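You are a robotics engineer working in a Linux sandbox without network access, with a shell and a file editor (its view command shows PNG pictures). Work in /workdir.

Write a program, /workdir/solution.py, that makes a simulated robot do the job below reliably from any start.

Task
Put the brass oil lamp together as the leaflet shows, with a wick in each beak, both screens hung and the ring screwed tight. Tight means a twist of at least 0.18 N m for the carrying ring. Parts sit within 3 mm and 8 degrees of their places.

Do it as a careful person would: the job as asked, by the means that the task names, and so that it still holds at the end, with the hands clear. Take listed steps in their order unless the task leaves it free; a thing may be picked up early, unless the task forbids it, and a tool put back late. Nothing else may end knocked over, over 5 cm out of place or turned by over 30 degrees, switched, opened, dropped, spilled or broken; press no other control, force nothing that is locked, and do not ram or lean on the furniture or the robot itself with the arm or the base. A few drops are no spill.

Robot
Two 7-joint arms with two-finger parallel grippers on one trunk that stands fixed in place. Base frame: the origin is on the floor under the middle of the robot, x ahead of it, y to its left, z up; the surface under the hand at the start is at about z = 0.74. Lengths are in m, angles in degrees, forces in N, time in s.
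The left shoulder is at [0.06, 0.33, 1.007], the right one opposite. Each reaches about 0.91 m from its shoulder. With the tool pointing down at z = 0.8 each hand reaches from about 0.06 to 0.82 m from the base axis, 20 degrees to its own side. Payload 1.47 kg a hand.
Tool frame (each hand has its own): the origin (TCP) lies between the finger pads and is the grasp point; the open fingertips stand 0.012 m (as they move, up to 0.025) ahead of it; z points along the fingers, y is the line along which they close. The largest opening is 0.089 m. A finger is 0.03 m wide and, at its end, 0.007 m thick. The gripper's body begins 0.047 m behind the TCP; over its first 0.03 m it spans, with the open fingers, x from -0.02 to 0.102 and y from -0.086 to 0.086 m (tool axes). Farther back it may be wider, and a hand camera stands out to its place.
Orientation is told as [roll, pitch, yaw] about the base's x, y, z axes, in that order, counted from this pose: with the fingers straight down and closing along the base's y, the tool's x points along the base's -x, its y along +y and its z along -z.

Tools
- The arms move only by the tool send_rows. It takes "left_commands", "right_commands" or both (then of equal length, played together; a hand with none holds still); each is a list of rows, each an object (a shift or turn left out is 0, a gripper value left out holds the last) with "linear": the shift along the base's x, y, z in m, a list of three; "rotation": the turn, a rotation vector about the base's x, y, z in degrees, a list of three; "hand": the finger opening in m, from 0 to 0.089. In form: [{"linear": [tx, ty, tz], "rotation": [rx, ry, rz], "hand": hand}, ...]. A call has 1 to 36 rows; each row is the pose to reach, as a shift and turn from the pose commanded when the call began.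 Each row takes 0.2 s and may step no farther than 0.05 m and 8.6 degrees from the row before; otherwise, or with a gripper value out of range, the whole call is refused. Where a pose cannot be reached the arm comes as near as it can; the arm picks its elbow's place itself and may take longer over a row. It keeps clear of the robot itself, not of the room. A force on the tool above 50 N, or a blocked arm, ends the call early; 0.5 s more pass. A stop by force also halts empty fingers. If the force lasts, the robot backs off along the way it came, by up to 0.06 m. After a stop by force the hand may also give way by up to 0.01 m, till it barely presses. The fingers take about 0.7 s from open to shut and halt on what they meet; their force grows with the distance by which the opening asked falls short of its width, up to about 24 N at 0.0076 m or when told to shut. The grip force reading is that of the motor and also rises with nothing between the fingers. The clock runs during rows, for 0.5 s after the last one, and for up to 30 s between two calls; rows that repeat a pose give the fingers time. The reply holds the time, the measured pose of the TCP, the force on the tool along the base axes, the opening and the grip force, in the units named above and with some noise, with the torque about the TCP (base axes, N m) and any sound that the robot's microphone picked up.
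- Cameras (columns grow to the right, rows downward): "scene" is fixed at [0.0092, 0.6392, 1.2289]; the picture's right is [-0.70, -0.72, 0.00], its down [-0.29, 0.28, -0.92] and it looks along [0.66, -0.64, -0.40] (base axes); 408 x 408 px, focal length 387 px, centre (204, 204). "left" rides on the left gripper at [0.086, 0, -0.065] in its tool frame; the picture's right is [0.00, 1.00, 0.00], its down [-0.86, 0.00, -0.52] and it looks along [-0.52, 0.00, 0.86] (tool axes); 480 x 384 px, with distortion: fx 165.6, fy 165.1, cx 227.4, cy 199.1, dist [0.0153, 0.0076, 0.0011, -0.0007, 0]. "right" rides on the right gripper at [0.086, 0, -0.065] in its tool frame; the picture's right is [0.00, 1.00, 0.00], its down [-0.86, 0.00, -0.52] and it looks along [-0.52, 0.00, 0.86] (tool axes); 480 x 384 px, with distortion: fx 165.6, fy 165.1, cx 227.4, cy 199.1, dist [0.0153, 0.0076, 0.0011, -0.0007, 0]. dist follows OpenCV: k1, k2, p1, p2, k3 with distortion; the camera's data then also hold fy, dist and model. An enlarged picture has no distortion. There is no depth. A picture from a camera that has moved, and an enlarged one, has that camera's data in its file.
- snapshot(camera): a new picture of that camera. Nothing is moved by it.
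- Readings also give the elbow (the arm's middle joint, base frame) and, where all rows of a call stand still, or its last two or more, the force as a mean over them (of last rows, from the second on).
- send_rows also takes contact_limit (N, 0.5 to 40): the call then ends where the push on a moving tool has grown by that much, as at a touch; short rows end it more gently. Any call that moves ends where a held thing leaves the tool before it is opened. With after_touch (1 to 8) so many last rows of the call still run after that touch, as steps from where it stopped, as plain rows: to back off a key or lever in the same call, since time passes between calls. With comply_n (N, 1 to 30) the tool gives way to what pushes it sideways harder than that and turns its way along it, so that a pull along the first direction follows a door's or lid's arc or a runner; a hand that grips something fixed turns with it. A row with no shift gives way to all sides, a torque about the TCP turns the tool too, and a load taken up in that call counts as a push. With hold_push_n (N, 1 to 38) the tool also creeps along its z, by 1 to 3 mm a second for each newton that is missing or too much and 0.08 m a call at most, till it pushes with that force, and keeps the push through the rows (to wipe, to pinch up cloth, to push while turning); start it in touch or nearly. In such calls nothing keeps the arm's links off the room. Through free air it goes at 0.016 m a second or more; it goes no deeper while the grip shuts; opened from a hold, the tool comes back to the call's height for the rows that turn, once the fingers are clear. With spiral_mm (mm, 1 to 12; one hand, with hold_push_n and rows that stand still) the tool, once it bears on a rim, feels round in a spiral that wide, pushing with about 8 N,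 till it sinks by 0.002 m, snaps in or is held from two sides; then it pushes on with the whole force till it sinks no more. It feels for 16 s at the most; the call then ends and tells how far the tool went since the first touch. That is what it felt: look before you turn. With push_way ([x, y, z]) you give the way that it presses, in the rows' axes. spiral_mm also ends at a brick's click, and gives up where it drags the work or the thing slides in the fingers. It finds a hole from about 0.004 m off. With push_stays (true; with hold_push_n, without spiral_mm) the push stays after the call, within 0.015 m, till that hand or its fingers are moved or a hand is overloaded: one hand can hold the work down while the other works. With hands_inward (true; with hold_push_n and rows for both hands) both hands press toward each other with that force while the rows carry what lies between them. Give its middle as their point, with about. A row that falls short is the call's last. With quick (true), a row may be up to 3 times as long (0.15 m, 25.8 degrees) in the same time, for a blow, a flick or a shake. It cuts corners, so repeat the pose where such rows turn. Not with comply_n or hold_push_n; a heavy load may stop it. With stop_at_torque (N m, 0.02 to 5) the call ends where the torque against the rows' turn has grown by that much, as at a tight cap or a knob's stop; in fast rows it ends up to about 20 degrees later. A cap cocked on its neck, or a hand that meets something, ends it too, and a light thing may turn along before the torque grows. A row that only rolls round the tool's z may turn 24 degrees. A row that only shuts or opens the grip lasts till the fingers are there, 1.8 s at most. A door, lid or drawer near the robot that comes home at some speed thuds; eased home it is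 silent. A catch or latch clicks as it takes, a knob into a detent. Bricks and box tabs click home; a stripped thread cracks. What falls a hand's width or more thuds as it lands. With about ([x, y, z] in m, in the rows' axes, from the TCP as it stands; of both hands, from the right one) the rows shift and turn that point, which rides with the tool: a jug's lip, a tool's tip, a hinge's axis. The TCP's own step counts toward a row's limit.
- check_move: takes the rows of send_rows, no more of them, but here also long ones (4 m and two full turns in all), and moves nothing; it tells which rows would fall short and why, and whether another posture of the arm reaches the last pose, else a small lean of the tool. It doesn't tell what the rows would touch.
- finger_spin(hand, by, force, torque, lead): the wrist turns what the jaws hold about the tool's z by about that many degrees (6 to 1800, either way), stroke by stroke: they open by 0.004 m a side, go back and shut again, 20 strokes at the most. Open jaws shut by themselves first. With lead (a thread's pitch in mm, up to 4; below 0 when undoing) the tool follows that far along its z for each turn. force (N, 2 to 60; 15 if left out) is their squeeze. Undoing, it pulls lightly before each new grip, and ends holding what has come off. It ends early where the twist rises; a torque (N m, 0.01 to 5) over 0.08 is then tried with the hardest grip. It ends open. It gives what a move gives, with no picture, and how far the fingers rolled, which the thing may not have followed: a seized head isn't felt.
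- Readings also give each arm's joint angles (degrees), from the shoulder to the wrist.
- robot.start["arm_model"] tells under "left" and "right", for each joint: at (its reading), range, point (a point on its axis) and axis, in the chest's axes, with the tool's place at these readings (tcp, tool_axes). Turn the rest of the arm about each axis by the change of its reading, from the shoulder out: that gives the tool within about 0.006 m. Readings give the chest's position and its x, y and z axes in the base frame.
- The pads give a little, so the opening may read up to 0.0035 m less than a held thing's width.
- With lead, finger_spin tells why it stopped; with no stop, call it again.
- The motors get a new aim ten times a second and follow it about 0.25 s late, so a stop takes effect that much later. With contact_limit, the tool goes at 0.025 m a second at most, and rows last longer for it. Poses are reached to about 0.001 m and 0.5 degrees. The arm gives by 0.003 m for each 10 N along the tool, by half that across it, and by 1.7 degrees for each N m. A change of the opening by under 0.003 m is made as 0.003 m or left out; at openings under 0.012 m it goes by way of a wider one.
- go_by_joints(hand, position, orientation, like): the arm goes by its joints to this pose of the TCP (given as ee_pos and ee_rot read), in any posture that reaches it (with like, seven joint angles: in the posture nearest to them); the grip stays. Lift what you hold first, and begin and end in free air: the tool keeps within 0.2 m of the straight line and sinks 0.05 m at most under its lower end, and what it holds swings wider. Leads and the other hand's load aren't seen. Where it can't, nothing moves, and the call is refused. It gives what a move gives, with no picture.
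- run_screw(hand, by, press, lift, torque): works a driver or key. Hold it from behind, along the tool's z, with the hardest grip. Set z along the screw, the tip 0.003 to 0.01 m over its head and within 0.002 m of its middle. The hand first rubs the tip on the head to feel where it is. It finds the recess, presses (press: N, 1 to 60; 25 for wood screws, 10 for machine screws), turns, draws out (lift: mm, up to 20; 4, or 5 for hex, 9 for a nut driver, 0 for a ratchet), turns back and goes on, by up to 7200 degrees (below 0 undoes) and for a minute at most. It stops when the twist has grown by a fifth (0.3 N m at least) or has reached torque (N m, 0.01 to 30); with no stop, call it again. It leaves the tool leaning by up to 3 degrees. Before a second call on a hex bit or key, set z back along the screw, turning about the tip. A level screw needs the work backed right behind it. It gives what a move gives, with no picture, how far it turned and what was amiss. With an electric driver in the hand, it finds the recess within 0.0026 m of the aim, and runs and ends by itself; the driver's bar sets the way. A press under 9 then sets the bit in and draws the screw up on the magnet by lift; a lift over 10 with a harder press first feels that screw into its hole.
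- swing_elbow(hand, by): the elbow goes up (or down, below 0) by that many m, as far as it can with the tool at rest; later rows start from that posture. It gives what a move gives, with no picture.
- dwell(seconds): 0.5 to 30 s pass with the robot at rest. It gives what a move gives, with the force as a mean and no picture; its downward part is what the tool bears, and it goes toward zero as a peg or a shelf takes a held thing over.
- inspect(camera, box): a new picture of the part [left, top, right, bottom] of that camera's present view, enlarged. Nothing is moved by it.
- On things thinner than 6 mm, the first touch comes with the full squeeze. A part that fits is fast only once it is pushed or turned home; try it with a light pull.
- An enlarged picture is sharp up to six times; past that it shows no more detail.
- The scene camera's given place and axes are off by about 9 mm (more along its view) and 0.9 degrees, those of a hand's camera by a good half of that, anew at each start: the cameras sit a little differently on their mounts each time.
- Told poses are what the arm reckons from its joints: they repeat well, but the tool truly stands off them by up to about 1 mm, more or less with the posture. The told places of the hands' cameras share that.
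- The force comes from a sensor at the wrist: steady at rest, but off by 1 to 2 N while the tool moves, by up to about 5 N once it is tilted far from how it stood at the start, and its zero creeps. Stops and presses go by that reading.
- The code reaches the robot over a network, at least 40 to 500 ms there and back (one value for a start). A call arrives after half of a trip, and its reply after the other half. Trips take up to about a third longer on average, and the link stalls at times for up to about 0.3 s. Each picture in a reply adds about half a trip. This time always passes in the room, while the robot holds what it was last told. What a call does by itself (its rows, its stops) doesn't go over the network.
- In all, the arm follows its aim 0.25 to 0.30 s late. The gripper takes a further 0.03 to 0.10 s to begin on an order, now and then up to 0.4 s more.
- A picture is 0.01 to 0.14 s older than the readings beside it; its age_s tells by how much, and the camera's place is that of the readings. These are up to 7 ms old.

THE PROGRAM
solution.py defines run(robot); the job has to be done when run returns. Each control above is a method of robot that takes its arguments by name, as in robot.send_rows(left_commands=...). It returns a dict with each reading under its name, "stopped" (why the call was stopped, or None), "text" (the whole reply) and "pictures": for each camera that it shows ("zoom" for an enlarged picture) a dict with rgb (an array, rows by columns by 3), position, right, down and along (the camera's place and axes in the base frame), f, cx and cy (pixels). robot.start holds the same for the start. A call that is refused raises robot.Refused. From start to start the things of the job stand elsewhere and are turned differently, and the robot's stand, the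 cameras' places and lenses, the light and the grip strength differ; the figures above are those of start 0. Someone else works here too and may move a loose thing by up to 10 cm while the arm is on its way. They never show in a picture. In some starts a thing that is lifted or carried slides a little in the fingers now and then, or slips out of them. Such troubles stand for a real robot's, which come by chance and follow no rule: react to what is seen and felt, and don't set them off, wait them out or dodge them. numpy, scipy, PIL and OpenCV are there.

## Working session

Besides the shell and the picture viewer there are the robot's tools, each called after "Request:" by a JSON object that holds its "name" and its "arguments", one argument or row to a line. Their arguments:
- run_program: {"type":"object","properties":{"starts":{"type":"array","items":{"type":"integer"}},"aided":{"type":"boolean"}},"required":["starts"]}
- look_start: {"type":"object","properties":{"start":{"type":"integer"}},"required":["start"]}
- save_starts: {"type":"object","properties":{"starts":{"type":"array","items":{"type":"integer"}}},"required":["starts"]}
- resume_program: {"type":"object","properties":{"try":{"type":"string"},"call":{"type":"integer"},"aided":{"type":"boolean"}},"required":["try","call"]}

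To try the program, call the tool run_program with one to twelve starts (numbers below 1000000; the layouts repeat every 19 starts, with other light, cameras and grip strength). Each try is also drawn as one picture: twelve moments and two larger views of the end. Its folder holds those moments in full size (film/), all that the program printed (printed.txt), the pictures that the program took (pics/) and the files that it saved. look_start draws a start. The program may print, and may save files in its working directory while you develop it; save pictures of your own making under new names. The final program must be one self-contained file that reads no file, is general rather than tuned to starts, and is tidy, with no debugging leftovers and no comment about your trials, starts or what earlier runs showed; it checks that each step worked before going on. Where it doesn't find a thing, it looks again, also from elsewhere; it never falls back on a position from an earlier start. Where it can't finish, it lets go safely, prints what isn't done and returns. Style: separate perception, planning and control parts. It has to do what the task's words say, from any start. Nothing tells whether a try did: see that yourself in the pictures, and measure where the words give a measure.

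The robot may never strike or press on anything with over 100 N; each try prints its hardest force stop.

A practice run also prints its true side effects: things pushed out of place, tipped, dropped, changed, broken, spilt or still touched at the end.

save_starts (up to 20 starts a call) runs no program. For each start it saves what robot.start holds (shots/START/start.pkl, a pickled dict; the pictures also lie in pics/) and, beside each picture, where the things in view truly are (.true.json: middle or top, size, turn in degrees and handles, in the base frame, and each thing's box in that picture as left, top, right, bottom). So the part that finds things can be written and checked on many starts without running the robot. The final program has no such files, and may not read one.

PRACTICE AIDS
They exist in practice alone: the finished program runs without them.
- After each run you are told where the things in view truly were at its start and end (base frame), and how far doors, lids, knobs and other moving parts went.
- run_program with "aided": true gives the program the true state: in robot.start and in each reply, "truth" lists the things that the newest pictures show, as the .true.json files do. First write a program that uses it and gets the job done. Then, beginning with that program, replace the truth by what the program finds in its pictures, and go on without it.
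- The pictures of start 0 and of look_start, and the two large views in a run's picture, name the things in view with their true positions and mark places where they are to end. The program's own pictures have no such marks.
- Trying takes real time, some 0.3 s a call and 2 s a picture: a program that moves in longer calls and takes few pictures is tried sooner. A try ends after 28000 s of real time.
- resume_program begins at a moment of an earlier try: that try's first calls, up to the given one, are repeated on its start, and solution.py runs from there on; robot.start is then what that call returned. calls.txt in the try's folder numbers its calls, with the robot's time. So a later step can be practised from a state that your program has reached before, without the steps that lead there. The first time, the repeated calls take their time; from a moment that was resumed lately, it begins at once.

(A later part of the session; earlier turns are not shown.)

```bash
cd /workdir; cat src/e_planning*
```

```text
# ======================================================================================
# Planning: grips, seats and the ways to them
# ======================================================================================


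@dataclass(eq=False)
class Grip:
    """The tool's pose in a part's frame, the width between the pads and the middle of their contact."""
    tool: np.ndarray
    width: float
    contact: np.ndarray
    cost: float = 0.0


def grips(width, contact, leans, depth, shift=0, axes=np.eye(4), cost=0.0):
    """Grips that close along y of `axes`, with the camera on either side (sizes in mm, leans in degrees).

    The tool points down and leans over to the +x side. The fingertips reach `depth` past the contact,
    and the pads' middle lies `shift` beside it, towards their upper edge.
    """
    contact, pad = MM * np.array(contact, float), pose((shift * MM, 0, depth * MM - fingertip(width * MM)))
    return [Grip(pose(contact) @ axes @ spin(Y, lean * DEG) @ TOOL_DOWN @ pad @ spin(Z, flip), width * MM, contact, cost)
            for lean in leans for flip in (0, np.pi)]


def about_z(degrees):
    return spin(Z, degrees * DEG)


GRIPS = {
    FOOT: grips(7, (0, 0, 68), (45, 60), 12),
    BALUSTER: grips(24, (0, 0, 37), (37, 42), 8) + grips(33, (0, 0, 12), (70, 85, 100), 7, 5, cost=0.5)
    + grips(33, (0, 0, 12), (130, 180), 7, cost=0.5),
    DISH: grips(22, (0, 0, 19.5), (37, 42), 6, 7),
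    BEAD: grips(26.4, (0, 0, 10), (35, 40), 5, 9) + grips(26.4, (0, 0, 10), (75, 90), 8, 6, cost=0.5),
    FONT: grips(53, (0, 0, 26), (0,), 4, axes=about_z(45)) + grips(53, (0, 0, 26), (30,), 5, 3, about_z(45), 0.3)
    + grips(53, (0, 0, 26), (180,), 2.5, axes=about_z(45), cost=0.5),
    WICK: grips(11.8, (0, 0, 20), (0,), 5.5) + grips(11.8, (0, 0, 22), (25,), 4.8, cost=0.3)
    + grips(11.8, (0, 0, 23.5), (45,), 3.2, -12.8, cost=0.5) + grips(11.8, (0, 0, 20), (98,), 4.5, 10.5, cost=0.3),
    COVER: grips(21, (0, 0, 25), (0,), 9) + grips(21, (0, 0, 25), (25, 45), 5.5, 7, cost=0.3)
    + grips(54, (0, 0, 1.5), (120, 150, 180), 6, cost=0.5),
    ARM: grips(20.8, (0, 0, 14), (0,), 10) + grips(20.8, (0, 0, 15), (-25, 25), 6, cost=0.3)
    + [grip for turn in range(30, 180, 30) for grip in grips(20.8, (0, 0, 17), (0,), 5, axes=about_z(turn), cost=0.3)]
    + [grip for side in (1, -1) for roll, width in ((0, 5.6), (90, 6.9))
       for grip in grips(width, (side * 48, 0, 7), (0, 180), 4, axes=spin(X, roll * DEG), cost=0.5)],
    SCREEN: grips(48, (-1, 0, 1.6), (20, 35, 50, 67, 80, 90), 8) + grips(48, (-1, 0, 8), (20, 35, 50), 6, cost=0.3)
    + grips(48, (-1, 0, 1.6), (50, 67, 80, 90), 5, cost=0.4) + grips(48, (-1, 0, 1.6), (20, 35, 50), 6, -9, cost=0.4)
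    + [grip for roll in (33, -33) for grip in grips(53.5, (-1, 0, 1.3), (50, 67, 85, 100), 6, 0, spin(X, roll * DEG), 0.7)]
    + [grip for roll in (70, -70) for grip in grips(64.2, (-1, 0, 0), (60, 75, 105, 120), 6, 0, spin(X, roll * DEG), 1.1)]
    + grips(8.6, (-14, 0, 8), (-90,), 8, cost=0.3) + grips(8.6, (-14, 0, 8), (-110, -70), 4, cost=0.5)
    + [grip for way in (-90, -60, -30, 0, 30, 60, 90)
       for grip in grips(1.9, (-1, 10 * np.sin(way * DEG), -23), (180 - way,), 6, axes=about_z(90), cost=0.7)],
    RING: grips(6, (0, 0, 53), (0,), 11) + grips(40.8, (0, 0, 36.3), (100,), 4.5, -9, about_z(90))
    + grips(40.8, (0, 0, 36.3), (80, 90, 115), 2.5, -9, about_z(90), 0.4),
}
STACK = {BALUSTER: 40 * MM, DISH: 78 * MM, BEAD: 98 * MM, FONT: 118 * MM, COVER: 148 * MM, ARM: 174 * MM, RING: 196 * MM}
SPARES = ((16 * MM, 0.0), (8 * MM, 0.4))  # how much wider than a part the fingers open, and the cost of that
GOOD_ENOUGH, PASSING, NO_WAY = 1.2, 4.0, 100.0  # costs: of a plan that needs no rival, of a handover, of no plan


@dataclass(eq=False)
class Seat:
    """Where a part is to go, on a host or else on the table, and how deep it goes in there."""
    host: Thing | None
    local: np.ndarray
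    depth: float

    @property
    def frame(self):
        return self.host.frame @ self.local if self.host else self.local

    @property
    def entry(self):
        """How far over the seat a hand comes and goes: clear of it with the part, and clear of the part without."""
        return max(self.depth + 0.025, 0.065)

    def frames(self, shape):
        """All the poses in which a part of this shape fills the seat; on the table it may face any way."""
        frames = self.frame @ symmetries(shape)
        if self.host or (self.frame[2, 2] > 0.99 and not shape.order):
            return frames
        turns = [twist(np.r_[0, 0, 0, 0, 0, yaw], carry(self.frame, shape.middle)) for yaw in np.arange(12) * 30 * DEG]
        return np.concatenate([turn @ frames for turn in turns])


@dataclass(eq=False)
class Reach:
    """A hand's way into a piece of work: tool poses from the entry to the work, and the posture at the entry."""
    cost: float
    hand: object
    target: object
    grip: Grip
    opening: float
    way: np.ndarray
    posture: np.ndarray


def cheapest(options):
    return min((option for option in options if option), key=lambda option: option.cost, default=None)


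def symmetries(shape):
    count = shape.order or 24
    return np.array([spin(Z, 2 * np.pi * i / count) for i in range(count)])


def backed(tools, directions, distances):
    """For each tool pose, the poses at these distances from it along its direction."""
    ways = np.repeat(tools[:, None], len(distances), axis=1)
    ways[..., :3, 3] += np.broadcast_to(directions, (len(tools), 3))[:, None] * np.array(distances)[:, None]
    return ways


def tightness(gaps, roomy=0.012):
    """The cost of passing things so closely."""
    return np.where(gaps > 1.5 * MM, 1.5 * (1 - np.minimum(gaps / roomy, 1)) ** 2, np.inf)


def way_gap(space, ways, boxes):
    """The least gap of the hand along each way, on which it doesn't turn. The work, at its end, is looked at first."""
    gaps, corners = np.full(len(ways), AMPLE), list(np.swapaxes(ways, 0, 1))
    between = [np.linspace(a, b, int(norm((b - a)[:, :3, 3]).max(initial=0) / 0.018) + 2)[1:-1] for a, b in zip(corners, corners[1:])]
    for tools in itertools.chain(corners[::-1], *between):
        open_ways = np.flatnonzero(gaps > 0)
        gaps[open_ways] = np.minimum(gaps[open_ways], space.hand_gap(tools[open_ways], boxes))
    return gaps


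def best_postures(space, ways):
    """For each way, the best posture at its entry and the cost of following it from there (inf if it can't)."""
    postures, costs = np.zeros((len(ways), 7)), np.full(len(ways), np.inf)
    if len(ways) == 0:
        return postures, costs
    chain = space.chain
    entries, index = chain.postures(ways[:, 0])
    q, slack, gap = entries, np.full(len(index), np.inf), np.full(len(index), AMPLE)
    for step in range(ways.shape[1]):
        if len(q) == 0:
            return postures, costs
        q, arrived = chain.track(q, ways[index, step], rounds=6)
        slack, gap = np.minimum(slack, chain.slack(q)), np.minimum(gap, space.arm_gap(q))
        keep = arrived & (slack > 0) & (gap > 3 * MM)
        entries, index, q, slack, gap = entries[keep], index[keep], q[keep], slack[keep], gap[keep]
    strain = 1.5 * (1 - np.minimum(slack / (25 * DEG), 1)) ** 2 + tightness(gap, AMPLE)
    strain += abs(entries[:, [2, 4, 6]]) @ (0.1, 0.15, 0.03)
    for k in np.argsort(-strain):
        postures[index[k]], costs[index[k]] = entries[k], strain[k]
    return postures, costs


def best_reach(hand, space, target, grip, ways, extras=0.0):
    """The best of the ways to take or leave a part with a grip, or None."""
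    near = norm(ways[..., :3, 3] - 0.25 * ways[..., :3, 2] - hand.chain.shoulder).max(axis=1) < 0.75
    near &= space.floor_gap(ways[:, -1], hand_boxes(grip.width)) > MM
    ways, extras = ways[near], np.broadcast_to(extras, len(ways))[near]
    options = np.array([tightness(way_gap(space, ways, hand_boxes(grip.width + spare))) + cost for spare, cost in SPARES])
    costs = grip.cost + extras + options.min(axis=0)
    usable = np.flatnonzero(np.isfinite(costs))
    postures, strains = best_postures(space, ways[usable])
    if not np.isfinite(strains).any():
        return None
    best = np.argmin(costs[usable] + strains)
    k = usable[best]
    opening = grip.width + SPARES[np.argmin(options[:, k])][0]
    return Reach(costs[k] + strains[best], hand, target, grip, opening, ways[k], postures[best])


def plan_pick(hand, space, part, grip):
    """The best way to take a part off the table with a grip: straight down, or along the tool."""
    tools = part.frame @ symmetries(part.shape) @ grip.tool
    tools = tools[tools[:, 2, 2] < -0.3]
    leaning = tools[tools[:, 2, 2] > -0.97]
    distances = (0.085, 0.05, 0.02, 0)
    ways = np.concatenate([backed(tools, Z, distances), backed(leaning, unit(0.4 * Z - leaning[:, :3, 2]), distances)])
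    return best_reach(hand, space, part, grip, ways, 0.3 * (np.arange(len(ways)) >= len(tools)))


def plan_place(hand, space, shape, seat, grip):
    """The best way to lower a part into its seat with a grip."""
    tools = seat.frames(shape) @ grip.tool
    upright = tools[:, 2, 2] < (-0.99 if shape is RING and seat.host else 0.15)
    heights = np.r_[seat.entry, np.linspace(seat.depth, 0, int(seat.depth / 0.05) + 2)]
    return best_reach(hand, space, seat, grip, backed(tools[upright], Z, heights + release_height(shape, seat)))


def release_height(shape, seat):
    """How far over its seat a part is let go: with the font on the rod, the rod's tip would meet the palm."""
    return 2 * MM if shape is FONT and seat.host else 0.0


@dataclass
class World:
    """What is known of the table, the things on it and the hands.

    `lamp` lists the foot and what is on it; `site` is where it is to be built;
    `attempts` counts what has been tried since a part was last put anywhere: picks by hand and grip, pushes by their way.
    """
    table: Table
    hands: list
    things: list = field(default_factory=list)
    lamp: list = field(default_factory=list)
    site: np.ndarray = field(default_factory=lambda: np.array([0.5, 0, TABLE_TOP]))
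    tight: bool = False
    attempts: Counter = field(default_factory=Counter)

    def other(self, hand):
        return self.hands[hand is self.hands[0]]

    def loose(self, shape=None):
        held = [hand.load for hand in self.hands]
        return [thing for thing in self.things if thing not in self.lamp + held and shape in (None, thing.shape)]

    def mounted(self, shape):
        return [thing for thing in self.lamp if thing.shape is shape]

    def mount(self, part):
        """Counts a part to the lamp."""
        self.things += [part] * (part not in self.things)
        self.lamp.append(part)
        balance_arm(self.lamp)

    def space(self, hand, posture=None, work=(), ignoring=()):
        """The room for a hand, with the other arm where it is or else in the given posture."""
        other = self.other(hand)
        tools, links = other.chain.spheres(other.q if posture is None else posture)
        things = [thing for thing in self.things if thing not in (hand.load, *work, *ignoring)]
        things.append(Thing(hand_shape(round(other.opening / MM)), tools[0]))
        return Space(hand.chain, self.table, np.vstack([links[0], other.chain.column()]), cloud_of(things), cloud_of(work))

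    def free_space(self, hand, work=(), ignoring=()):
        """The room for a hand once the other one is out of the way."""
        return self.space(hand, self.other(hand).home, work, ignoring)


def cloud_of(things):
    return np.vstack([np.empty((0, 4))] + [thing.cloud for thing in things])


def free_seats(world, shape):
    """The seats on the lamp that wait for a part of this shape."""
    foot = world.lamp[0]
    if shape is WICK:
        seats = [Seat(world.mounted(FONT)[0], turn @ WICK_SOCKET, 11.6 * MM) for turn in symmetries(FONT)]
    elif shape is SCREEN:
        # The arm tips on the rod: a socket sinks under a screen, and it stands high while the other one is loaded.
        arm, sag = world.mounted(ARM)[0], 74 * MM * ARM_TIP
        sunk, depth = inverse(arm.frame) @ raised(levelled(arm), -sag), 13.3 * MM + sag * (1 + len(world.mounted(SCREEN)))
        seats = [Seat(arm, sunk @ turn @ SCREEN_SOCKET, depth) for turn in symmetries(ARM)]
    else:
        host = world.mounted(FONT)[0] if shape is ARM else foot
        # The screen arm is to lie square to the right hand's reach, so that this hand gets at both its ends.
        turn = heading(foot.frame[:3, 3] - world.hands[1].chain.shoulder) + np.pi / 2 - heading(host.frame[:2, 0])
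        turn -= wrap(turn, np.pi / 2) * (shape is ARM)
        height = foot.frame[2, 3] + STACK[shape] - host.frame[2, 3]
        seats = [Seat(host, pose(height * Z) @ spin(Z, turn), FOOT.height - STACK[shape])]
    return [seat for seat in seats if all(norm(seat.frame[:3, 3] - part.frame[:3, 3]) > 0.02 for part in world.mounted(shape))]


def plan_fetch(world, parts, seats):
    """Shares the seats out among the parts. Returns the easiest pick and its seat, or None.

    The hand that picks a part can seat it, or else pass it to the other hand.
    """
    shape = parts[0].shape

    @cache
    def room(hand, part):
        return world.free_space(hand, [part]) if part else world.free_space(hand, world.lamp, parts)

    @cache
    def pick(hand, part, grip):
        reach = plan_pick(hand, room(hand, part), part, grip)
        return reach and replace(reach, cost=reach.cost + PASSING * max(world.attempts[hand, grip] - 1, 0))

    @cache
    def place(hand, seat, grip):
        return plan_place(hand, room(hand, None), shape, seat, grip)

    def route(part, seat):
        picks, best, least = [], None, NO_WAY
        for grip in sorted(GRIPS[shape], key=lambda grip: grip.cost):
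            if least < GOOD_ENOUGH + 2 * grip.cost:
                break
            for option in filter(None, (pick(hand, part, grip) for hand in world.hands)):
                picks.append(option)
                onward = option.cost < least and place(option.hand, seat, grip)
                if onward and option.cost + onward.cost < least:
                    best, least = option, option.cost + onward.cost
        for option in sorted(picks, key=lambda option: option.cost)[:8]:
            if option.cost + PASSING < least:
                onward = [place(world.other(option.hand), seat, grip) for grip in GRIPS[shape]]
                if plan_meeting(world, option.hand, part, option.grip, onward):
                    return option.cost + PASSING, option
        return least, best

    routes = [[route(part, seat) for seat in seats] for part in parts]
    costs = np.array([[cost for cost, _ in row] for row in routes])
    i, j = min(zip(*linear_sum_assignment(costs)), key=lambda pair: costs[pair])
    return (routes[i][j][1], seats[j]) if costs[i, j] < NO_WAY else None


def mating_grips(shape, held, onward):
    """How the other hand can take a held part, clear of the hand that holds it: (cost, place, way in the part's frame)."""
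    holding = Thing(hand_shape(round(held.width / MM)), held.tool).cloud
    parting = np.vstack([Thing(hand_shape(round((held.width + SPARES[1][0]) / MM)), held.tool @ pose(-back * Z)).cloud
                         for back in (0, 0.015, 0.04)])
    options = []
    for place in filter(None, onward):
        tools = symmetries(shape) @ place.grip.tool
        ways = backed(tools, -tools[:, :3, 2], (0.085, 0.04, 0.015, 0))
        open_hand = hand_boxes(place.grip.width + SPARES[0][0])
        gaps = box_gap(ways.reshape(-1, 4, 4), open_hand, holding).reshape(len(ways), -1).min(axis=1)
        gaps = np.minimum(gaps, box_gap(tools, hand_boxes(place.grip.width), np.vstack([holding, parting])))
        if gaps.max() > 2.5 * MM:
            options.append((place.cost + tightness(gaps.max()), place, ways[np.argmax(gaps)]))
    return sorted(options, key=lambda option: option[0])


def plan_meeting(world, giver, part, held, onward):
    """Where one hand passes a part to the other, for one of the onward places: the ways of both, or None."""
    taker, table, random = world.other(giver), world.table, np.random.default_rng(0)
    spaces = {hand: world.free_space(hand, ignoring=[part]) for hand in world.hands}
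    giving = backed(held.tool[None], -held.tool[:3, 2], (0, 0.04, 0.085))[0]
    for _, place, taking in mating_grips(part.shape, held, onward)[:3]:
        frames = np.tile(np.eye(4), (6000, 1, 1))
        frames[:, :3, :3] = Rotation.random(len(frames), random).as_matrix()
        frames[:, :3, 3] = random.uniform((table.front + 0.06, -0.25, table.top + 0.1), (0.62, 0.25, table.top + 0.32), (len(frames), 3))
        sides = ((giver, giving, held, SPARES[1][0]), (taker, taking, place.grip, SPARES[0][0]))
        for hand, way, _, _ in sides:
            ahead = frames[:, :3, :3] @ way[0, :3, 2]
            frames = frames[(ahead[:, 2] < 0.1) & (ahead[:, 0] > -0.3) & (ahead[:, 1] * hand.side < 0.1)]
        frames = frames[:250]
        costs, postures = 3 * (frames[:, 2, 3] - table.top), []
        for hand, way, grip, spare in sides:
            ways, boxes = frames[:, None] @ way, hand_boxes(grip.width + spare)
            gaps = np.minimum(way_gap(spaces[hand], ways[:, [0, -1]], boxes), spaces[hand].floor_gap(ways[:, -1], boxes))
            entries, strains = best_postures(spaces[hand], ways)
            costs = costs + strains + 2 * tightness(gaps - 0.015)
            postures.append(entries)
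        for k in np.argsort(costs)[:min(np.isfinite(costs).sum(), 10)]:
            arrived = taker.chain.track(postures[1][k], frames[k] @ taking[-1:], rounds=8)[0]
            if world.space(taker, postures[0][k], ignoring=[part]).arm_gap(np.vstack([postures[1][k], arrived])).min() > 0.01:
                return [Reach(costs[k], hand, part, grip, grip.width + spare, frames[k] @ way, entries[k])
                        for (hand, way, grip, spare), entries in zip(sides, postures)]
    return None


def distances_to(things, spots):
    """How far each spot on the table is from each thing, seen from above."""
    return np.array([cKDTree(thing.cloud[:, :2]).query(spots[:, :2])[0] for thing in things])


def choose_site(world):
    """Where to build the lamp: in good reach of both hands and away from the parts that go on late.

    Returns the foot's place and the parts that have to be set aside before it can slide there.
    """
    foot, table = world.lamp[0], world.table
    spots = level_grid(np.arange(max(table.front + 0.08, 0.36), 0.64, 0.01), np.arange(-0.16, 0.17, 0.01)).reshape(-1, 3)
    spots = np.vstack([foot.frame[:3, 3], spots])
    things = world.loose()
    paths = np.linspace(spots[0], spots, 20)
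    passing = distances_to(things, paths.reshape(-1, 3)).reshape(len(things), *paths.shape[:2])
    distances, blocking = passing[:, -1], passing.min(axis=1) < np.minimum(passing[:, 0] - 0.5 * MM, 0.071)
    costs = 0.7 * (np.arange(len(spots)) > 0) + 3 * abs(spots[:, 1])
    for hand in world.hands:
        costs += (np.maximum(norm((spots - hand.chain.shoulder)[:, :2]) - 0.54, 0) / 0.05) ** 2
    for thing, distance, blocks in zip(things, distances, blocking):
        late = thing.shape in (WICK, COVER, ARM, SCREEN, RING)
        crowding = (1.5 if late else 0.3) * np.maximum(1 - (distance - 0.07) / (0.08 if late else 0.04), 0) ** 2
        moving = np.inf if thing.shape not in GRIPS else 1.5 if thing.frame[2, 2] > 0.99 else 3.0
        costs += np.where(blocks, moving, crowding)
    best = np.argmin(costs)
    return spots[best], [thing for thing, blocks in zip(things, blocking) if blocks[best]]


def spare_seats(world, part, frames, shared=False):
    """Free spots on the table for a part that lies as in these poses, near it and well away from the lamp's site.

    They are in good reach of one hand, or of both if `shared`.
    """
    table, shape = world.table, part.shape
    spots = level_grid(np.arange(table.front, table.back, 0.03), np.arange(table.right, table.left, 0.03)).reshape(-1, 3)
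    room = distances_to([thing for thing in world.things if thing is not part], spots).min(axis=0) - shape.radius
    reach = (np.max if shared else np.min)([norm(spots - hand.chain.shoulder) for hand in world.hands], axis=0)
    away = norm((spots - part.middle)[:, :2])
    costs = away + (away < 0.04) + 4 * np.maximum(0.06 - room, 0) + (4 if shared else 2) * np.maximum(reach - 0.55, 0)
    aside = cKDTree(np.linspace(world.lamp[0].frame[:3, 3], world.site, 20)).query(spots)[0] - shape.radius
    costs += 10 * (~table.holds(spots, shape.radius + 0.04) | (room < 0.025) | (aside < 0.085))
    costs += 10 * (norm(spots - world.site) < shape.radius + 0.15)
    seats = []
    for _ in range(2):
        spot = spots[np.argmin(costs)]
        costs += 5 * (norm(spots - spot) < 0.15)
        for frame in frames:
            low = np.r_[carry(frame, shape.middle)[:2], carry(frame, shape.vertices)[:, 2].min()]
            seats.append(Seat(None, pose(spot - low) @ frame, 0.05))
    return seats


def natural_rests(shape):
    """How a part is best left on the table: upright, or a screen face up on its hook, sloping or about to sink so."""
    return [spin(Y, -67 * DEG), spin(Y, -87 * DEG)] if shape is SCREEN else [np.eye(4)]


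def plan_aside(world, part):
    """The pick and the spare seat for moving a loose part out of the way, or None."""
    return plan_fetch(world, [part], spare_seats(world, part, [part.frame, natural_rests(part.shape)[0]]))


def plan_clearing(world, parts, seats):
    """A move that frees one of the parts for the seats: that of a close neighbour, or of the part itself. Else None."""

    def fetchable(candidates, gone):
        return plan_fetch(replace(world, things=[thing for thing in world.things if thing not in gone]), candidates, seats)

    points = cloud_of(parts)
    gaps = {thing: distances_to([thing], points).min() for thing in world.loose() if thing.shape in GRIPS and thing not in parts}
    crowding = sorted((thing for thing in gaps if gaps[thing] < 0.05), key=gaps.get)
    for count, thing in enumerate(crowding, 1):
        if fetchable(parts, crowding[:count]) and (plan := plan_aside(world, thing)):
            return plan
    for part in parts:
        for seat in spare_seats(world, part, [*natural_rests(part.shape), part.frame], shared=True):
            if (plan := plan_fetch(world, [part], [seat])) and fetchable([Thing(part.shape, seat.frame)], [part]):
                return plan
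    return None


def plan_nudge(world, part, length=0.07):
    """How shut fingers can push a part along the table into more room, or None."""
    table, boxes, points = world.table, hand_boxes(0.0), part.cloud[:, :3]
    things = [thing for thing in world.things if thing is not part]
    tree, top = cKDTree(cloud_of(things)[:, :3]), points[:, 2].max() - table.top
    turns = np.array([about_z(yaw) @ spin(Y, lean * DEG) @ TOOL_DOWN @ about_z(roll) @ pose(-fingertip(0.0) * Z)
                      for yaw in range(0, 360, 30) for lean in (0, 25, 45) for roll in range(0, 360 if lean else 1, 90)])
    turns[:, 2, 3] -= (turns[:, 2, :3] @ box_corners(boxes).T).min(axis=1) + turns[:, 2, 3]
    ways, costs = [], []
    for way in np.c_[circle(1, 12), np.zeros(12)]:
        end = part.middle + length * way
        gaps = [tree.query(points + share * length * way, distance_upper_bound=0.01)[0].min() for share in (0, 0.15, 0.4, 0.7, 1)]
        if min(gaps[1:]) < min(gaps[0], 3 * MM) or not table.holds(end, part.shape.radius + 0.02):
            continue
        room = distances_to(things, points + length * way).min()
        crowding = 30 * max(0.05 - room, 0) + 30 * max(0.2 - norm((end - world.site)[:2]), 0)
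        crowding += PASSING * world.attempts[tuple(way.round(1))]
        start = (part.middle + way * (np.min((points - part.middle) @ way) - 0.021)) * (1, 1, 0)
        steps = [(0, 0.085), (0, 0.03), (0, 0), (0.03, 0), (0.06, 0), (length + 0.01, 0), (length, 0.085)]
        for height in (1.5 * MM, 12 * MM)[:1 + (top > 0.018)]:
            ways.append(np.stack([pose(start + along * way + (table.top + height + up) * Z) @ turns for along, up in steps], axis=1))
            costs.append(crowding + 40 * height + 2 * (1 + turns[:, 2, 2]) + 0.7 * (1 - abs(turns[:, :3, 1] @ way)))
    options = []
    for hand in world.hands if ways else ():
        space, order = world.free_space(hand, ignoring=[part]), np.argsort(np.concatenate(costs))
        paths = np.concatenate(ways)[order]
        totals = np.concatenate(costs)[order] + tightness(box_gap(paths[:, 2], boxes, part.cloud), 5 * MM)
        totals += tightness(way_gap(space, paths, boxes))
        usable = np.argsort(totals)[:min(np.isfinite(totals).sum(), 60)]
        options += [Reach(totals[k] + strain, hand, part, None, 0.0, paths[k], posture)
                    for k, posture, strain in zip(usable, *best_postures(space, paths[usable])) if np.isfinite(strain)]
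    return cheapest(options)


def plan_shift(world):
    """The best way to take the foot low by its rod, slide it to the site and leave it there, or None."""
    foot, picks = world.lamp[0], []
    shift = (world.site - foot.frame[:3, 3]) * (1, 1, 0)
    for hand, grip in itertools.product(world.hands, GRIPS[FOOT]):
        tools = foot.frame @ symmetries(FOOT) @ grip.tool
        taking = backed(tools, unit(0.4 * Z - tools[:, :3, 2]), (0.085, 0))
        sliding = [pose(share * shift) @ taking[:, 1:] for share in (0.25, 0.5, 0.75, 1)]
        ways = np.concatenate([taking, *sliding, pose(shift) @ taking[:, :1]], axis=1)
        rod = tightness(3 * box_gap(taking[0], hand_boxes(grip.width + SPARES[0][0]), foot.cloud).min())
        picks.append(best_reach(hand, world.free_space(hand, ignoring=[foot]), foot, grip, ways, rod))
    return cheapest(picks)


def seated_tool(hand, seat):
    """The tool's pose that brings its load into a seat with the least turn."""
    part = hand.load
    if part.shape.order and part.shape is not RING:
        frames = seat.frame @ symmetries(part.shape)
        return frames[np.argmin(norm(turn_between(part.frame, frames)))] @ hand.grip.tool
    turn = Rotation.align_vectors(seat.frame[:3, 2], part.frame[:3, 2])[0].as_matrix()
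    return pose(seat.frame[:3, 3], turn @ part.frame[:3, :3]) @ hand.grip.tool


def plan_stop(hand, space, tools, extras):
    """The best posture for waiting with open fingers at one of these tool poses, or None."""
    postures, costs = best_postures(space, np.array(tools)[:, None])
    costs += extras + tightness(space.hand_gap(np.array(tools), hand_boxes(FULL_OPENING)) - 0.01)
    return postures[np.argmin(costs)] if np.isfinite(costs).any() else None


def plan_home(world, hand):
    """Where a hand waits, out of the other one's way, with its camera on the lamp's site."""
    options = list(itertools.product((0.31, 0.35), (0.38, 0.34, 0.30), (15, 5, -5)))
    tools = []
    for x, y, tilt in options:
        place = np.array([x, hand.side * y, world.table.top + 0.37])
        tools.append(pose(place) @ spin(Z, heading(world.site - place)) @ spin(Y, -tilt * DEG) @ TOOL_DOWN)
    posture = plan_stop(hand, world.space(hand), tools, np.array(options) @ (2, -6, -0.02))
    return hand.home if posture is None else posture


def plan_lookout(world, hand, eye, yaw, dip):
    """The posture that puts a hand's camera at or near a point, looking this way, or None."""
    options = list(itertools.product((0, 10, 20), (0, 0.04, 0.08)))
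    mount, tools = hand.camera.told, []
    for turn, back in options:
        frame = spin(Z, hand.side * (yaw + turn) * DEG) @ spin(Y, dip * DEG - np.arcsin(mount[2, 2])) @ TOOL_DOWN
        tools.append(pose(eye - back * X - carry(frame, mount[:3, 3])) @ frame)
    return plan_stop(hand, world.space(hand), tools, np.array(options) @ (0.06, 15))


def far_lookouts(table, hand, shift):
    """Where a hand's camera surveys its half of the table from: places, yaws and dips (degrees)."""
    middle = np.array([table.front, table.right + (0.86 if hand.side > 0 else 0.38), table.top + 0.385])
    return [(middle + (x + shift[0], hand.side * (y + shift[1]), 0), yaw, dip)
            for x, y, yaw, dip in ((0.02, 0, 0, 58), (0.14, -0.07, 10, 50), (0.47, -0.03, 170, 66), (0.30, 0.03, 180, 59))]


def near_lookouts(thing, hand):
    """Where a hand's camera sees a thing from, close and from all sides: places, yaws and dips (degrees)."""
    return [(thing.middle - 0.25 * (about_z(hand.side * yaw) @ spin(Y, dip * DEG))[:3, 0], yaw, dip)
            for yaw, dip in ((-55, 48), (0, 75), (55, 48), (170, 58))]
```

```bash
cd /workdir; cat src/f_control*; sed -n 1,260p src/g_job*
```

```text
# ======================================================================================
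# Control: the hands
# ======================================================================================

MOST_ROWS = 36


class Mishap(Exception):
    """A step has not worked out."""


class Refusal(Mishap):
    """The robot has turned a call down, and nothing has moved."""


class Slip(Mishap):
    """A part has left the fingers."""


class Hand:
    """An arm with its gripper and its camera. Both hands share one dict of the newest readings."""

    def __init__(self, robot, name, readings):
        self.robot, self.name, self.readings = robot, name, readings
        self.side = 1 if name == "left" else -1
        chest = pose(readings["chest position"], Rotation.from_matrix(np.transpose(readings["chest axes"])).as_matrix())
        self.chain = Chain(readings["arm_model"][name], chest)
        self.camera = Camera.of(readings["pictures"][name], self.tool)
        self.home = self.q
        self.load = self.grip = None

    def read(self, key):
        return np.array(self.readings[f"{self.name}_{key}"], float)

    @property
    def tool(self):
        return tool_pose(self.read("ee_pos"), self.read("ee_rot"))

    @property
    def q(self):
        return np.radians(self.read("joint angles"))

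    @property
    def opening(self):
        return float(np.clip(self.read("finger_gap"), 0, FULL_OPENING))

    @property
    def torque(self):
        """The twist against a clockwise roll, in N m."""
        return -self.read("wrist_torque") @ self.tool[:3, 2]

    @property
    def boxes(self):
        """The gripper and its load as boxes in the tool's frame."""
        load = [(inverse(self.grip.tool) @ self.load.shape.boxes[0], self.load.shape.boxes[1])] if self.load else []
        return merged([hand_boxes(self.opening)] + load)

    def call(self, control, **arguments):
        """Runs one of the robot's controls and keeps track of the load. Returns why it stopped early, or None."""
        try:
            self.readings.update(control(**arguments))
        except self.robot.Refused as refusal:
            raise Refusal(f"the {self.name} arm refused a move ({refusal})") from None
        if self.load:
            self.load.frame = self.tool @ inverse(self.grip.tool)
            if self.opening < 0.4 * self.grip.width or "left the tool" in (self.readings["stopped"] or ""):
                lost, self.load = self.load, None
                lost.frame = raised(lost.frame, TABLE_TOP - lost.cloud[:, 2].min())
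                raise Slip(f"the {lost.shape.name} slipped out of the fingers")
        return self.readings["stopped"]

    def send(self, rows, **options):
        return self.call(self.robot.send_rows, **{f"{self.name}_commands": rows}, **options)

    def follow(self, way, **options):
        """Takes the tool through poses, one a row. Returns why it stopped early, or None."""
        for first in range(0, len(way), MOST_ROWS):
            start = self.tool
            rows = [{"linear": (frame - start)[:3, 3].tolist(), "rotation": np.degrees(turn_between(start, frame)).tolist()}
                    for frame in way[first:first + MOST_ROWS]]
            if stopped := self.send(rows, **options):
                return stopped
        return None

    def move(self, *goals, stride=0.015):
        """Takes the tool through free air, straight from goal to goal."""
        way = [frame for a, b in zip((self.tool, *goals), goals) for frame in straight_way(a, b, stride, 5 * DEG)]
        if self.follow(way) or norm((self.tool - goals[-1])[:3, 3]) > 0.012:
            raise Mishap(f"the {self.name} hand did not get where it was sent")

    def feel(self, legs, limit):
        """Takes the tool along (goal, stride) legs until it meets something. Returns whether it did."""
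        starts = [self.tool] + [goal for goal, _ in legs]
        way = [frame for start, (goal, stride) in zip(starts, legs) for frame in straight_way(start, goal, stride, 2 * DEG)]
        return bool(self.follow(way, contact_limit=limit))

    def wriggle(self, width):
        """Presses the load down while feeling about for the way in. Returns whether it has found one."""
        return bool(self.send([{}] * 2, hold_push_n=5, spiral_mm=width / MM, push_way=[0, 0, -1]))

    def roll(self, degrees, stride, **options):
        """Turns the tool about its own axis, clockwise as seen from behind. Returns why it stopped early, or None."""
        axis, count = self.tool[:3, 2], int(np.ceil(abs(degrees) / stride))
        return self.send([{"rotation": (axis * degrees * (i + 1) / count).tolist()} for i in range(count)], **options)

    def swing(self, posture, splits=4):
        """Goes straight through joint space, in legs short enough for the robot to accept them."""
        way = joint_way(self.q, posture)
        tools = self.chain.forward(way)[0]
        places = tools[:, :3, 3]
        stray = norm(places - np.linspace(places[0], places[-1], len(places))).max()
        if stray < 0.12 and places[:, 2].min() > places[[0, -1], 2].min() - 0.03:
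            with suppress(Refusal):
                if self.call(self.robot.go_by_joints, hand=self.name, position=places[-1].tolist(),
                             orientation=tool_angles(tools[-1]).tolist(), like=np.degrees(posture).tolist()):
                    raise Mishap(f"the {self.name} arm was stopped on its way")
                return
        if splits:
            self.swing((way[0] + posture) / 2, splits - 1)
            self.swing(posture, splits - 1)
        else:
            self.move(*tools[1:])

    def open(self, opening):
        """Lets go of any load and sets the fingers this far apart."""
        opening, self.load = min(float(opening), FULL_OPENING), None
        if abs(opening - self.opening) > 2 * MM:
            self.send([{"hand": opening}])

    def grasp(self, part, grip):
        """Shuts the fingers on a part and checks that they hold it as meant."""
        self.send([{"hand": 0.0}])
        if not max(grip.width - 5 * MM, 0.4 * grip.width) < self.opening < grip.width + 4 * MM:
            raise Mishap(f"the fingers did not get hold of the {part.shape.name}")
        self.load, tool = part, inverse(part.frame) @ self.tool
        self.grip = replace(grip, tool=tool @ pose(carry(inverse(tool), grip.contact) * Y))

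    def picture(self, window):
        self.call(self.robot.inspect, camera=self.name, box=[int(edge) for edge in window])
        return self.readings["pictures"]["zoom"]


# ======================================================================================
# The job: moving about and looking
# ======================================================================================

SURVEY_WINDOWS = ((32, 70, 232, 230), (222, 70, 422, 230))
SURVEY_SHIFTS = ((0, 0), (0.07, 0.08), (-0.05, -0.1))


def travel(world, hand, posture):
    route = None if posture is None else plan_travel(world.space(hand), hand.q, posture, hand.boxes)
    if route is None:
        raise Mishap(f"the {hand.name} arm has no free way")
    for goal in route:
        hand.swing(goal)


def park(world, hand):
    if abs(hand.tool - hand.chain.forward(hand.home)[0]).max() > 0.02:
        travel(world, hand, hand.home)
    hand.open(FULL_OPENING)


def approach(world, reach):
    """Takes an empty hand to the entry of a piece of work, with its fingers set for it."""
    hand = reach.hand
    hand.open(min(hand.opening, reach.opening))
    travel(world, hand, reach.posture)
    hand.open(reach.opening)


def view_through(world, hand, windows):
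    pictures = [hand.picture(window) for window in windows]
    blinds = []
    for each in world.hands:
        poses, halves = hand_boxes(each.opening)
        blinds.append([column[:-2 if each is hand else None] for column in (each.tool @ poses, halves + MM)])
    return View(pictures, hand.camera, merged(blinds))


def look(world, hand, things, margin=0.012):
    """An enlarged view of the things."""
    corners = [carry(thing.frame, box_corners((thing.shape.boxes[0], thing.shape.boxes[1] + margin))) for thing in things]
    return view_through(world, hand, [hand.camera.window(hand.tool, np.vstack(corners))])


def look_twice(world, hand, things, margin=0.012):
    """Views of the things from a hand and from the other one."""
    return [look(world, each, things, margin) for each in (hand, world.other(hand))]


def visit(world, hand, lookouts):
    """Takes a hand's camera to each of the lookouts that it can reach, and pauses there."""
    park(world, world.other(hand))
    for lookout in lookouts:
        posture = plan_lookout(world, hand, *lookout)
        if posture is not None:
            travel(world, hand, posture)
            hand.open(FULL_OPENING)
            yield


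def survey(world, shift):
    """Views of the whole table from both hands."""
    return [view_through(world, hand, SURVEY_WINDOWS)
            for hand in world.hands for _ in visit(world, hand, far_lookouts(world.table, hand, shift))]


def examine(world, part):
    """Looks at a loose part from near by and from several sides, to learn how it lies. Returns whether it is there."""
    views = []
    for hand in sorted(world.hands, key=lambda hand: norm(hand.chain.shoulder - part.middle)):
        if len(views) < 2:
            views += [look(world, hand, [part], 0.02) for _ in visit(world, hand, near_lookouts(part, hand))]
    if found := find_rest(part.shape, views, [thing for thing in world.things if thing is not part], world.table):
        part.frame = settle(found).frame
    return found is not None


def first_look(world):
    """Finds the table and the things on it, and how the cameras sit."""
    hands, top, wide = world.hands, world.table.top, []
    world.things = [Thing(UNSEEN, pose((0.3, 0, top)))]
    for hand in hands:
        hand.move(raised(hand.tool, max(top + 0.35 - hand.tool[2, 3], 0)), stride=0.03)
    for hand in hands:
        tools = [tool_pose((0.4, hand.side * 0.25, top + 0.38), (0, 0, hand.side * yaw)) for yaw in (0, 10, 20)]
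        travel(world, hand, plan_stop(hand, world.space(hand), tools, np.arange(3)))
        wide.append(view_through(world, hand, [(0, 0, *hand.camera.size)]))
        learn_table_colour(wide[-1])
    world.table = find_table(wide)
    world.things.append(find_leaflet(wide, world.table))
    for hand in hands:
        hand.home = plan_home(world, hand)
    views = survey(world, SURVEY_SHIFTS[0])
    calibrate(views, [find_leaflet(wide + views, world.table)], world.table)
    things, scene = [], [find_leaflet(wide + views, world.table)]
    for shift in (None, *SURVEY_SHIFTS[1:]):
        if missing(things):
            views += survey(world, shift) if shift else []
            things += find_things(missing(things), views, scene + things, world.table)
            fit(things, views, things + scene, (2, 1.5, 1, 1), [hand.camera for hand in hands])
    world.things = [settle(thing) for thing in things] + [find_leaflet(wide + views, world.table)]
    world.lamp = world.loose(FOOT)


def missing(things):
    shapes = [thing.shape for thing in things]
    return [shape for shape, count in STOCK.items() for _ in range(count - shapes.count(shape))]


def find_lamp(world, views):
    """Finds the lamp again, where it was or elsewhere. Returns whether the views show it."""
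    body = as_one(world.lamp)
    others = [thing for thing in world.things if thing not in world.lamp and thing.certain]
    if not confirm(body, views, others):
        body = next(iter(find_shape(body.shape, 1, views, others, world.table)), None)
    if body:
        shift_members(world.lamp, body)
        locate_turning(world.lamp, views, others + world.lamp)
    return body is not None


def view_lamp(world):
    """Views of the whole lamp from where both hands wait."""
    for hand in world.hands:
        park(world, hand)
    return look_twice(world, world.hands[0], world.lamp, 0.04)


def take_stock(world):
    """Looks the table and the lamp over again, from other places too, for whatever is not where it was.

    A doubted part counts to the lamp if it is seen in its seat, or if that is hidden and the part is nowhere else.
    """
    foot, views, hidden = world.lamp[0], [], []
    doubted = [(part.shape, inverse(foot.frame) @ part.frame) for part in world.lamp[1:] if not part.certain]
    world.lamp = [part for part in world.lamp if part.certain or part is foot]
    balance_arm(world.lamp)
    for shift in SURVEY_SHIFTS:
        views += survey(world, shift)
        lamp_found = find_lamp(world, views)
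        for thing in world.loose():
            if thing.shape.colour == BRASS and not (thing.certain and confirm(thing, views, world.things)):
                world.things.remove(thing)
        if lamp_found and doubted:
            sights = view_lamp(world)
            locate_lamp(world.lamp, sights, world.things)
            for part in (Thing(shape, foot.frame @ seat) for shape, seat in doubted):
                balance_arm([*map(replace, world.lamp), part])
                seen = seen_in_seat(part, sights, world.things)
                hidden += [part] * (seen is None)
                if seen:
                    world.mount(part)
            doubted = []
        turned_up = find_things(missing(world.things), views, world.things, world.table)
        world.things += map(settle, turned_up)
        for part in turned_up:
            examine(world, part)
        if lamp_found and not missing(world.things):
            return
    for part in hidden:
        if part.shape in missing(world.things):
            world.mount(part)


def check_lamp(world, views, parts):
    """Checks that the views show the lamp, and none of these parts out of its seat."""
    found = locate_lamp(world.lamp, views, world.things)
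    for part in parts:
        part.certain = found and seen_in_seat(part, views, world.things) is not False
    for part in parts:
        if not part.certain:
            raise Mishap(f"the {part.shape.name} is not seen in its seat")


# ======================================================================================
# The job: handling parts
# ======================================================================================

RING_CLEARANCE = 0.058  # the opening at which the fingers turn freely round the ring
TIGHT, AIMED_TORQUE = 0.18, 0.27  # N m; under a much harder twist the whole lamp would turn


def pick(world, reach):
    """Grips a part on the table, looking at it on the way down. Returns the tool's pose at the entry."""
    hand, part = reach.hand, reach.target
    park(world, world.other(hand))
    approach(world, reach)
    way, planned, part.certain = reach.way, part.frame, False
    try:
        for start, end in ((1, 0.45), (0.45, 0.06)):
            if not confirm(part, [look(world, hand, [part])], world.things):
                raise Mishap(f"the {part.shape.name} is not where it was")
            way = part.frame @ inverse(planned) @ reach.way
            legs = [(blend(way[-1], way[0], start), 1.5 * MM), (blend(way[-1], way[0], end), 5 * MM)]
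            if met := hand.feel(legs + [(way[-1], 1.5 * MM)] * (start < 1), 4):
                if norm((hand.tool - way[-1])[:3, 3]) > 3 * MM:
                    raise Mishap(f"the hand met something over the {part.shape.name}")
        if met:
            hand.move(raised(hand.tool, 1.5 * MM))
        part.rest = part.frame
        hand.grasp(part, reach.grip)
    except Mishap:
        hand.open(reach.opening)
        hand.move(way[0])
        raise
    return way[0]


def pass_over(world, giver, seat):
    """Hands a held part to the other hand, in a grip with which that one can seat it. Returns whether it could."""
    part, taker = giver.load, world.other(giver)
    space = world.free_space(taker, world.lamp, [part])
    onward = [plan_place(taker, space, part.shape, seat, grip) for grip in GRIPS[part.shape]]
    meeting = plan_meeting(world, giver, part, giver.grip, onward)
    if meeting is None:
        return False
    giving, taking = meeting
    travel(world, giver, giving.posture)
    approach(world, taking)
    views = look_twice(world, taker, [part])
    held = locate_load(part, giver.tool, views, world.things)
    fit([held], views, [thing for thing in world.things if thing is not part], cameras=[views[1].loosen()])
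    way = held.frame @ giver.grip.tool @ inverse(giving.way[0]) @ taking.way
    try:
        taker.move(way[0], way[1])
        if taker.feel([(way[-1], 3 * MM)], 4):
            raise Mishap(f"the {taker.name} hand met something on its way to the {part.shape.name}")
        part.frame = held.frame
        taker.grasp(part, taking.grip)
    except Mishap:
        taker.open(taking.opening)
        taker.move(way[0])
        raise
    giver.open(giving.opening)
    giver.move(giver.tool @ inverse(giving.way[0]) @ giving.way[-1])
    park(world, giver)
    return True


def align(world, hand, seat):
    """Brings a held part just over its seat by what both hands see. Returns the tool's pose at the seat."""
    part = hand.load
    for height in (seat.depth + 14 * MM, seat.depth + 9 * MM):
        things = [part, Thing(part.shape, raised(seat.frame, max(seat.depth - part.shape.height - 0.01, 0)))]
        views = look_twice(world, hand, things + [seat.host] * (seat.host.shape is not FOOT))
        held = locate_load(part, hand.tool, views, world.things)
        if not locate_lamp(world.lamp, views, [thing for thing in world.things if thing is not part], [held]):
            raise Mishap("the lamp is not where it was")
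        hand.grip, part.frame = replace(hand.grip, tool=inverse(held.frame) @ hand.tool), held.frame
        goal = seated_tool(hand, seat)
        hand.move(raised(goal, max(hand.tool[2, 3] - goal[2, 3], height)), raised(goal, height), stride=5 * MM)
    return goal


def lower(hand, goal, seat):
    """Lowers a held part towards its seat, slowly where it may catch. Returns whether it has got there.
```

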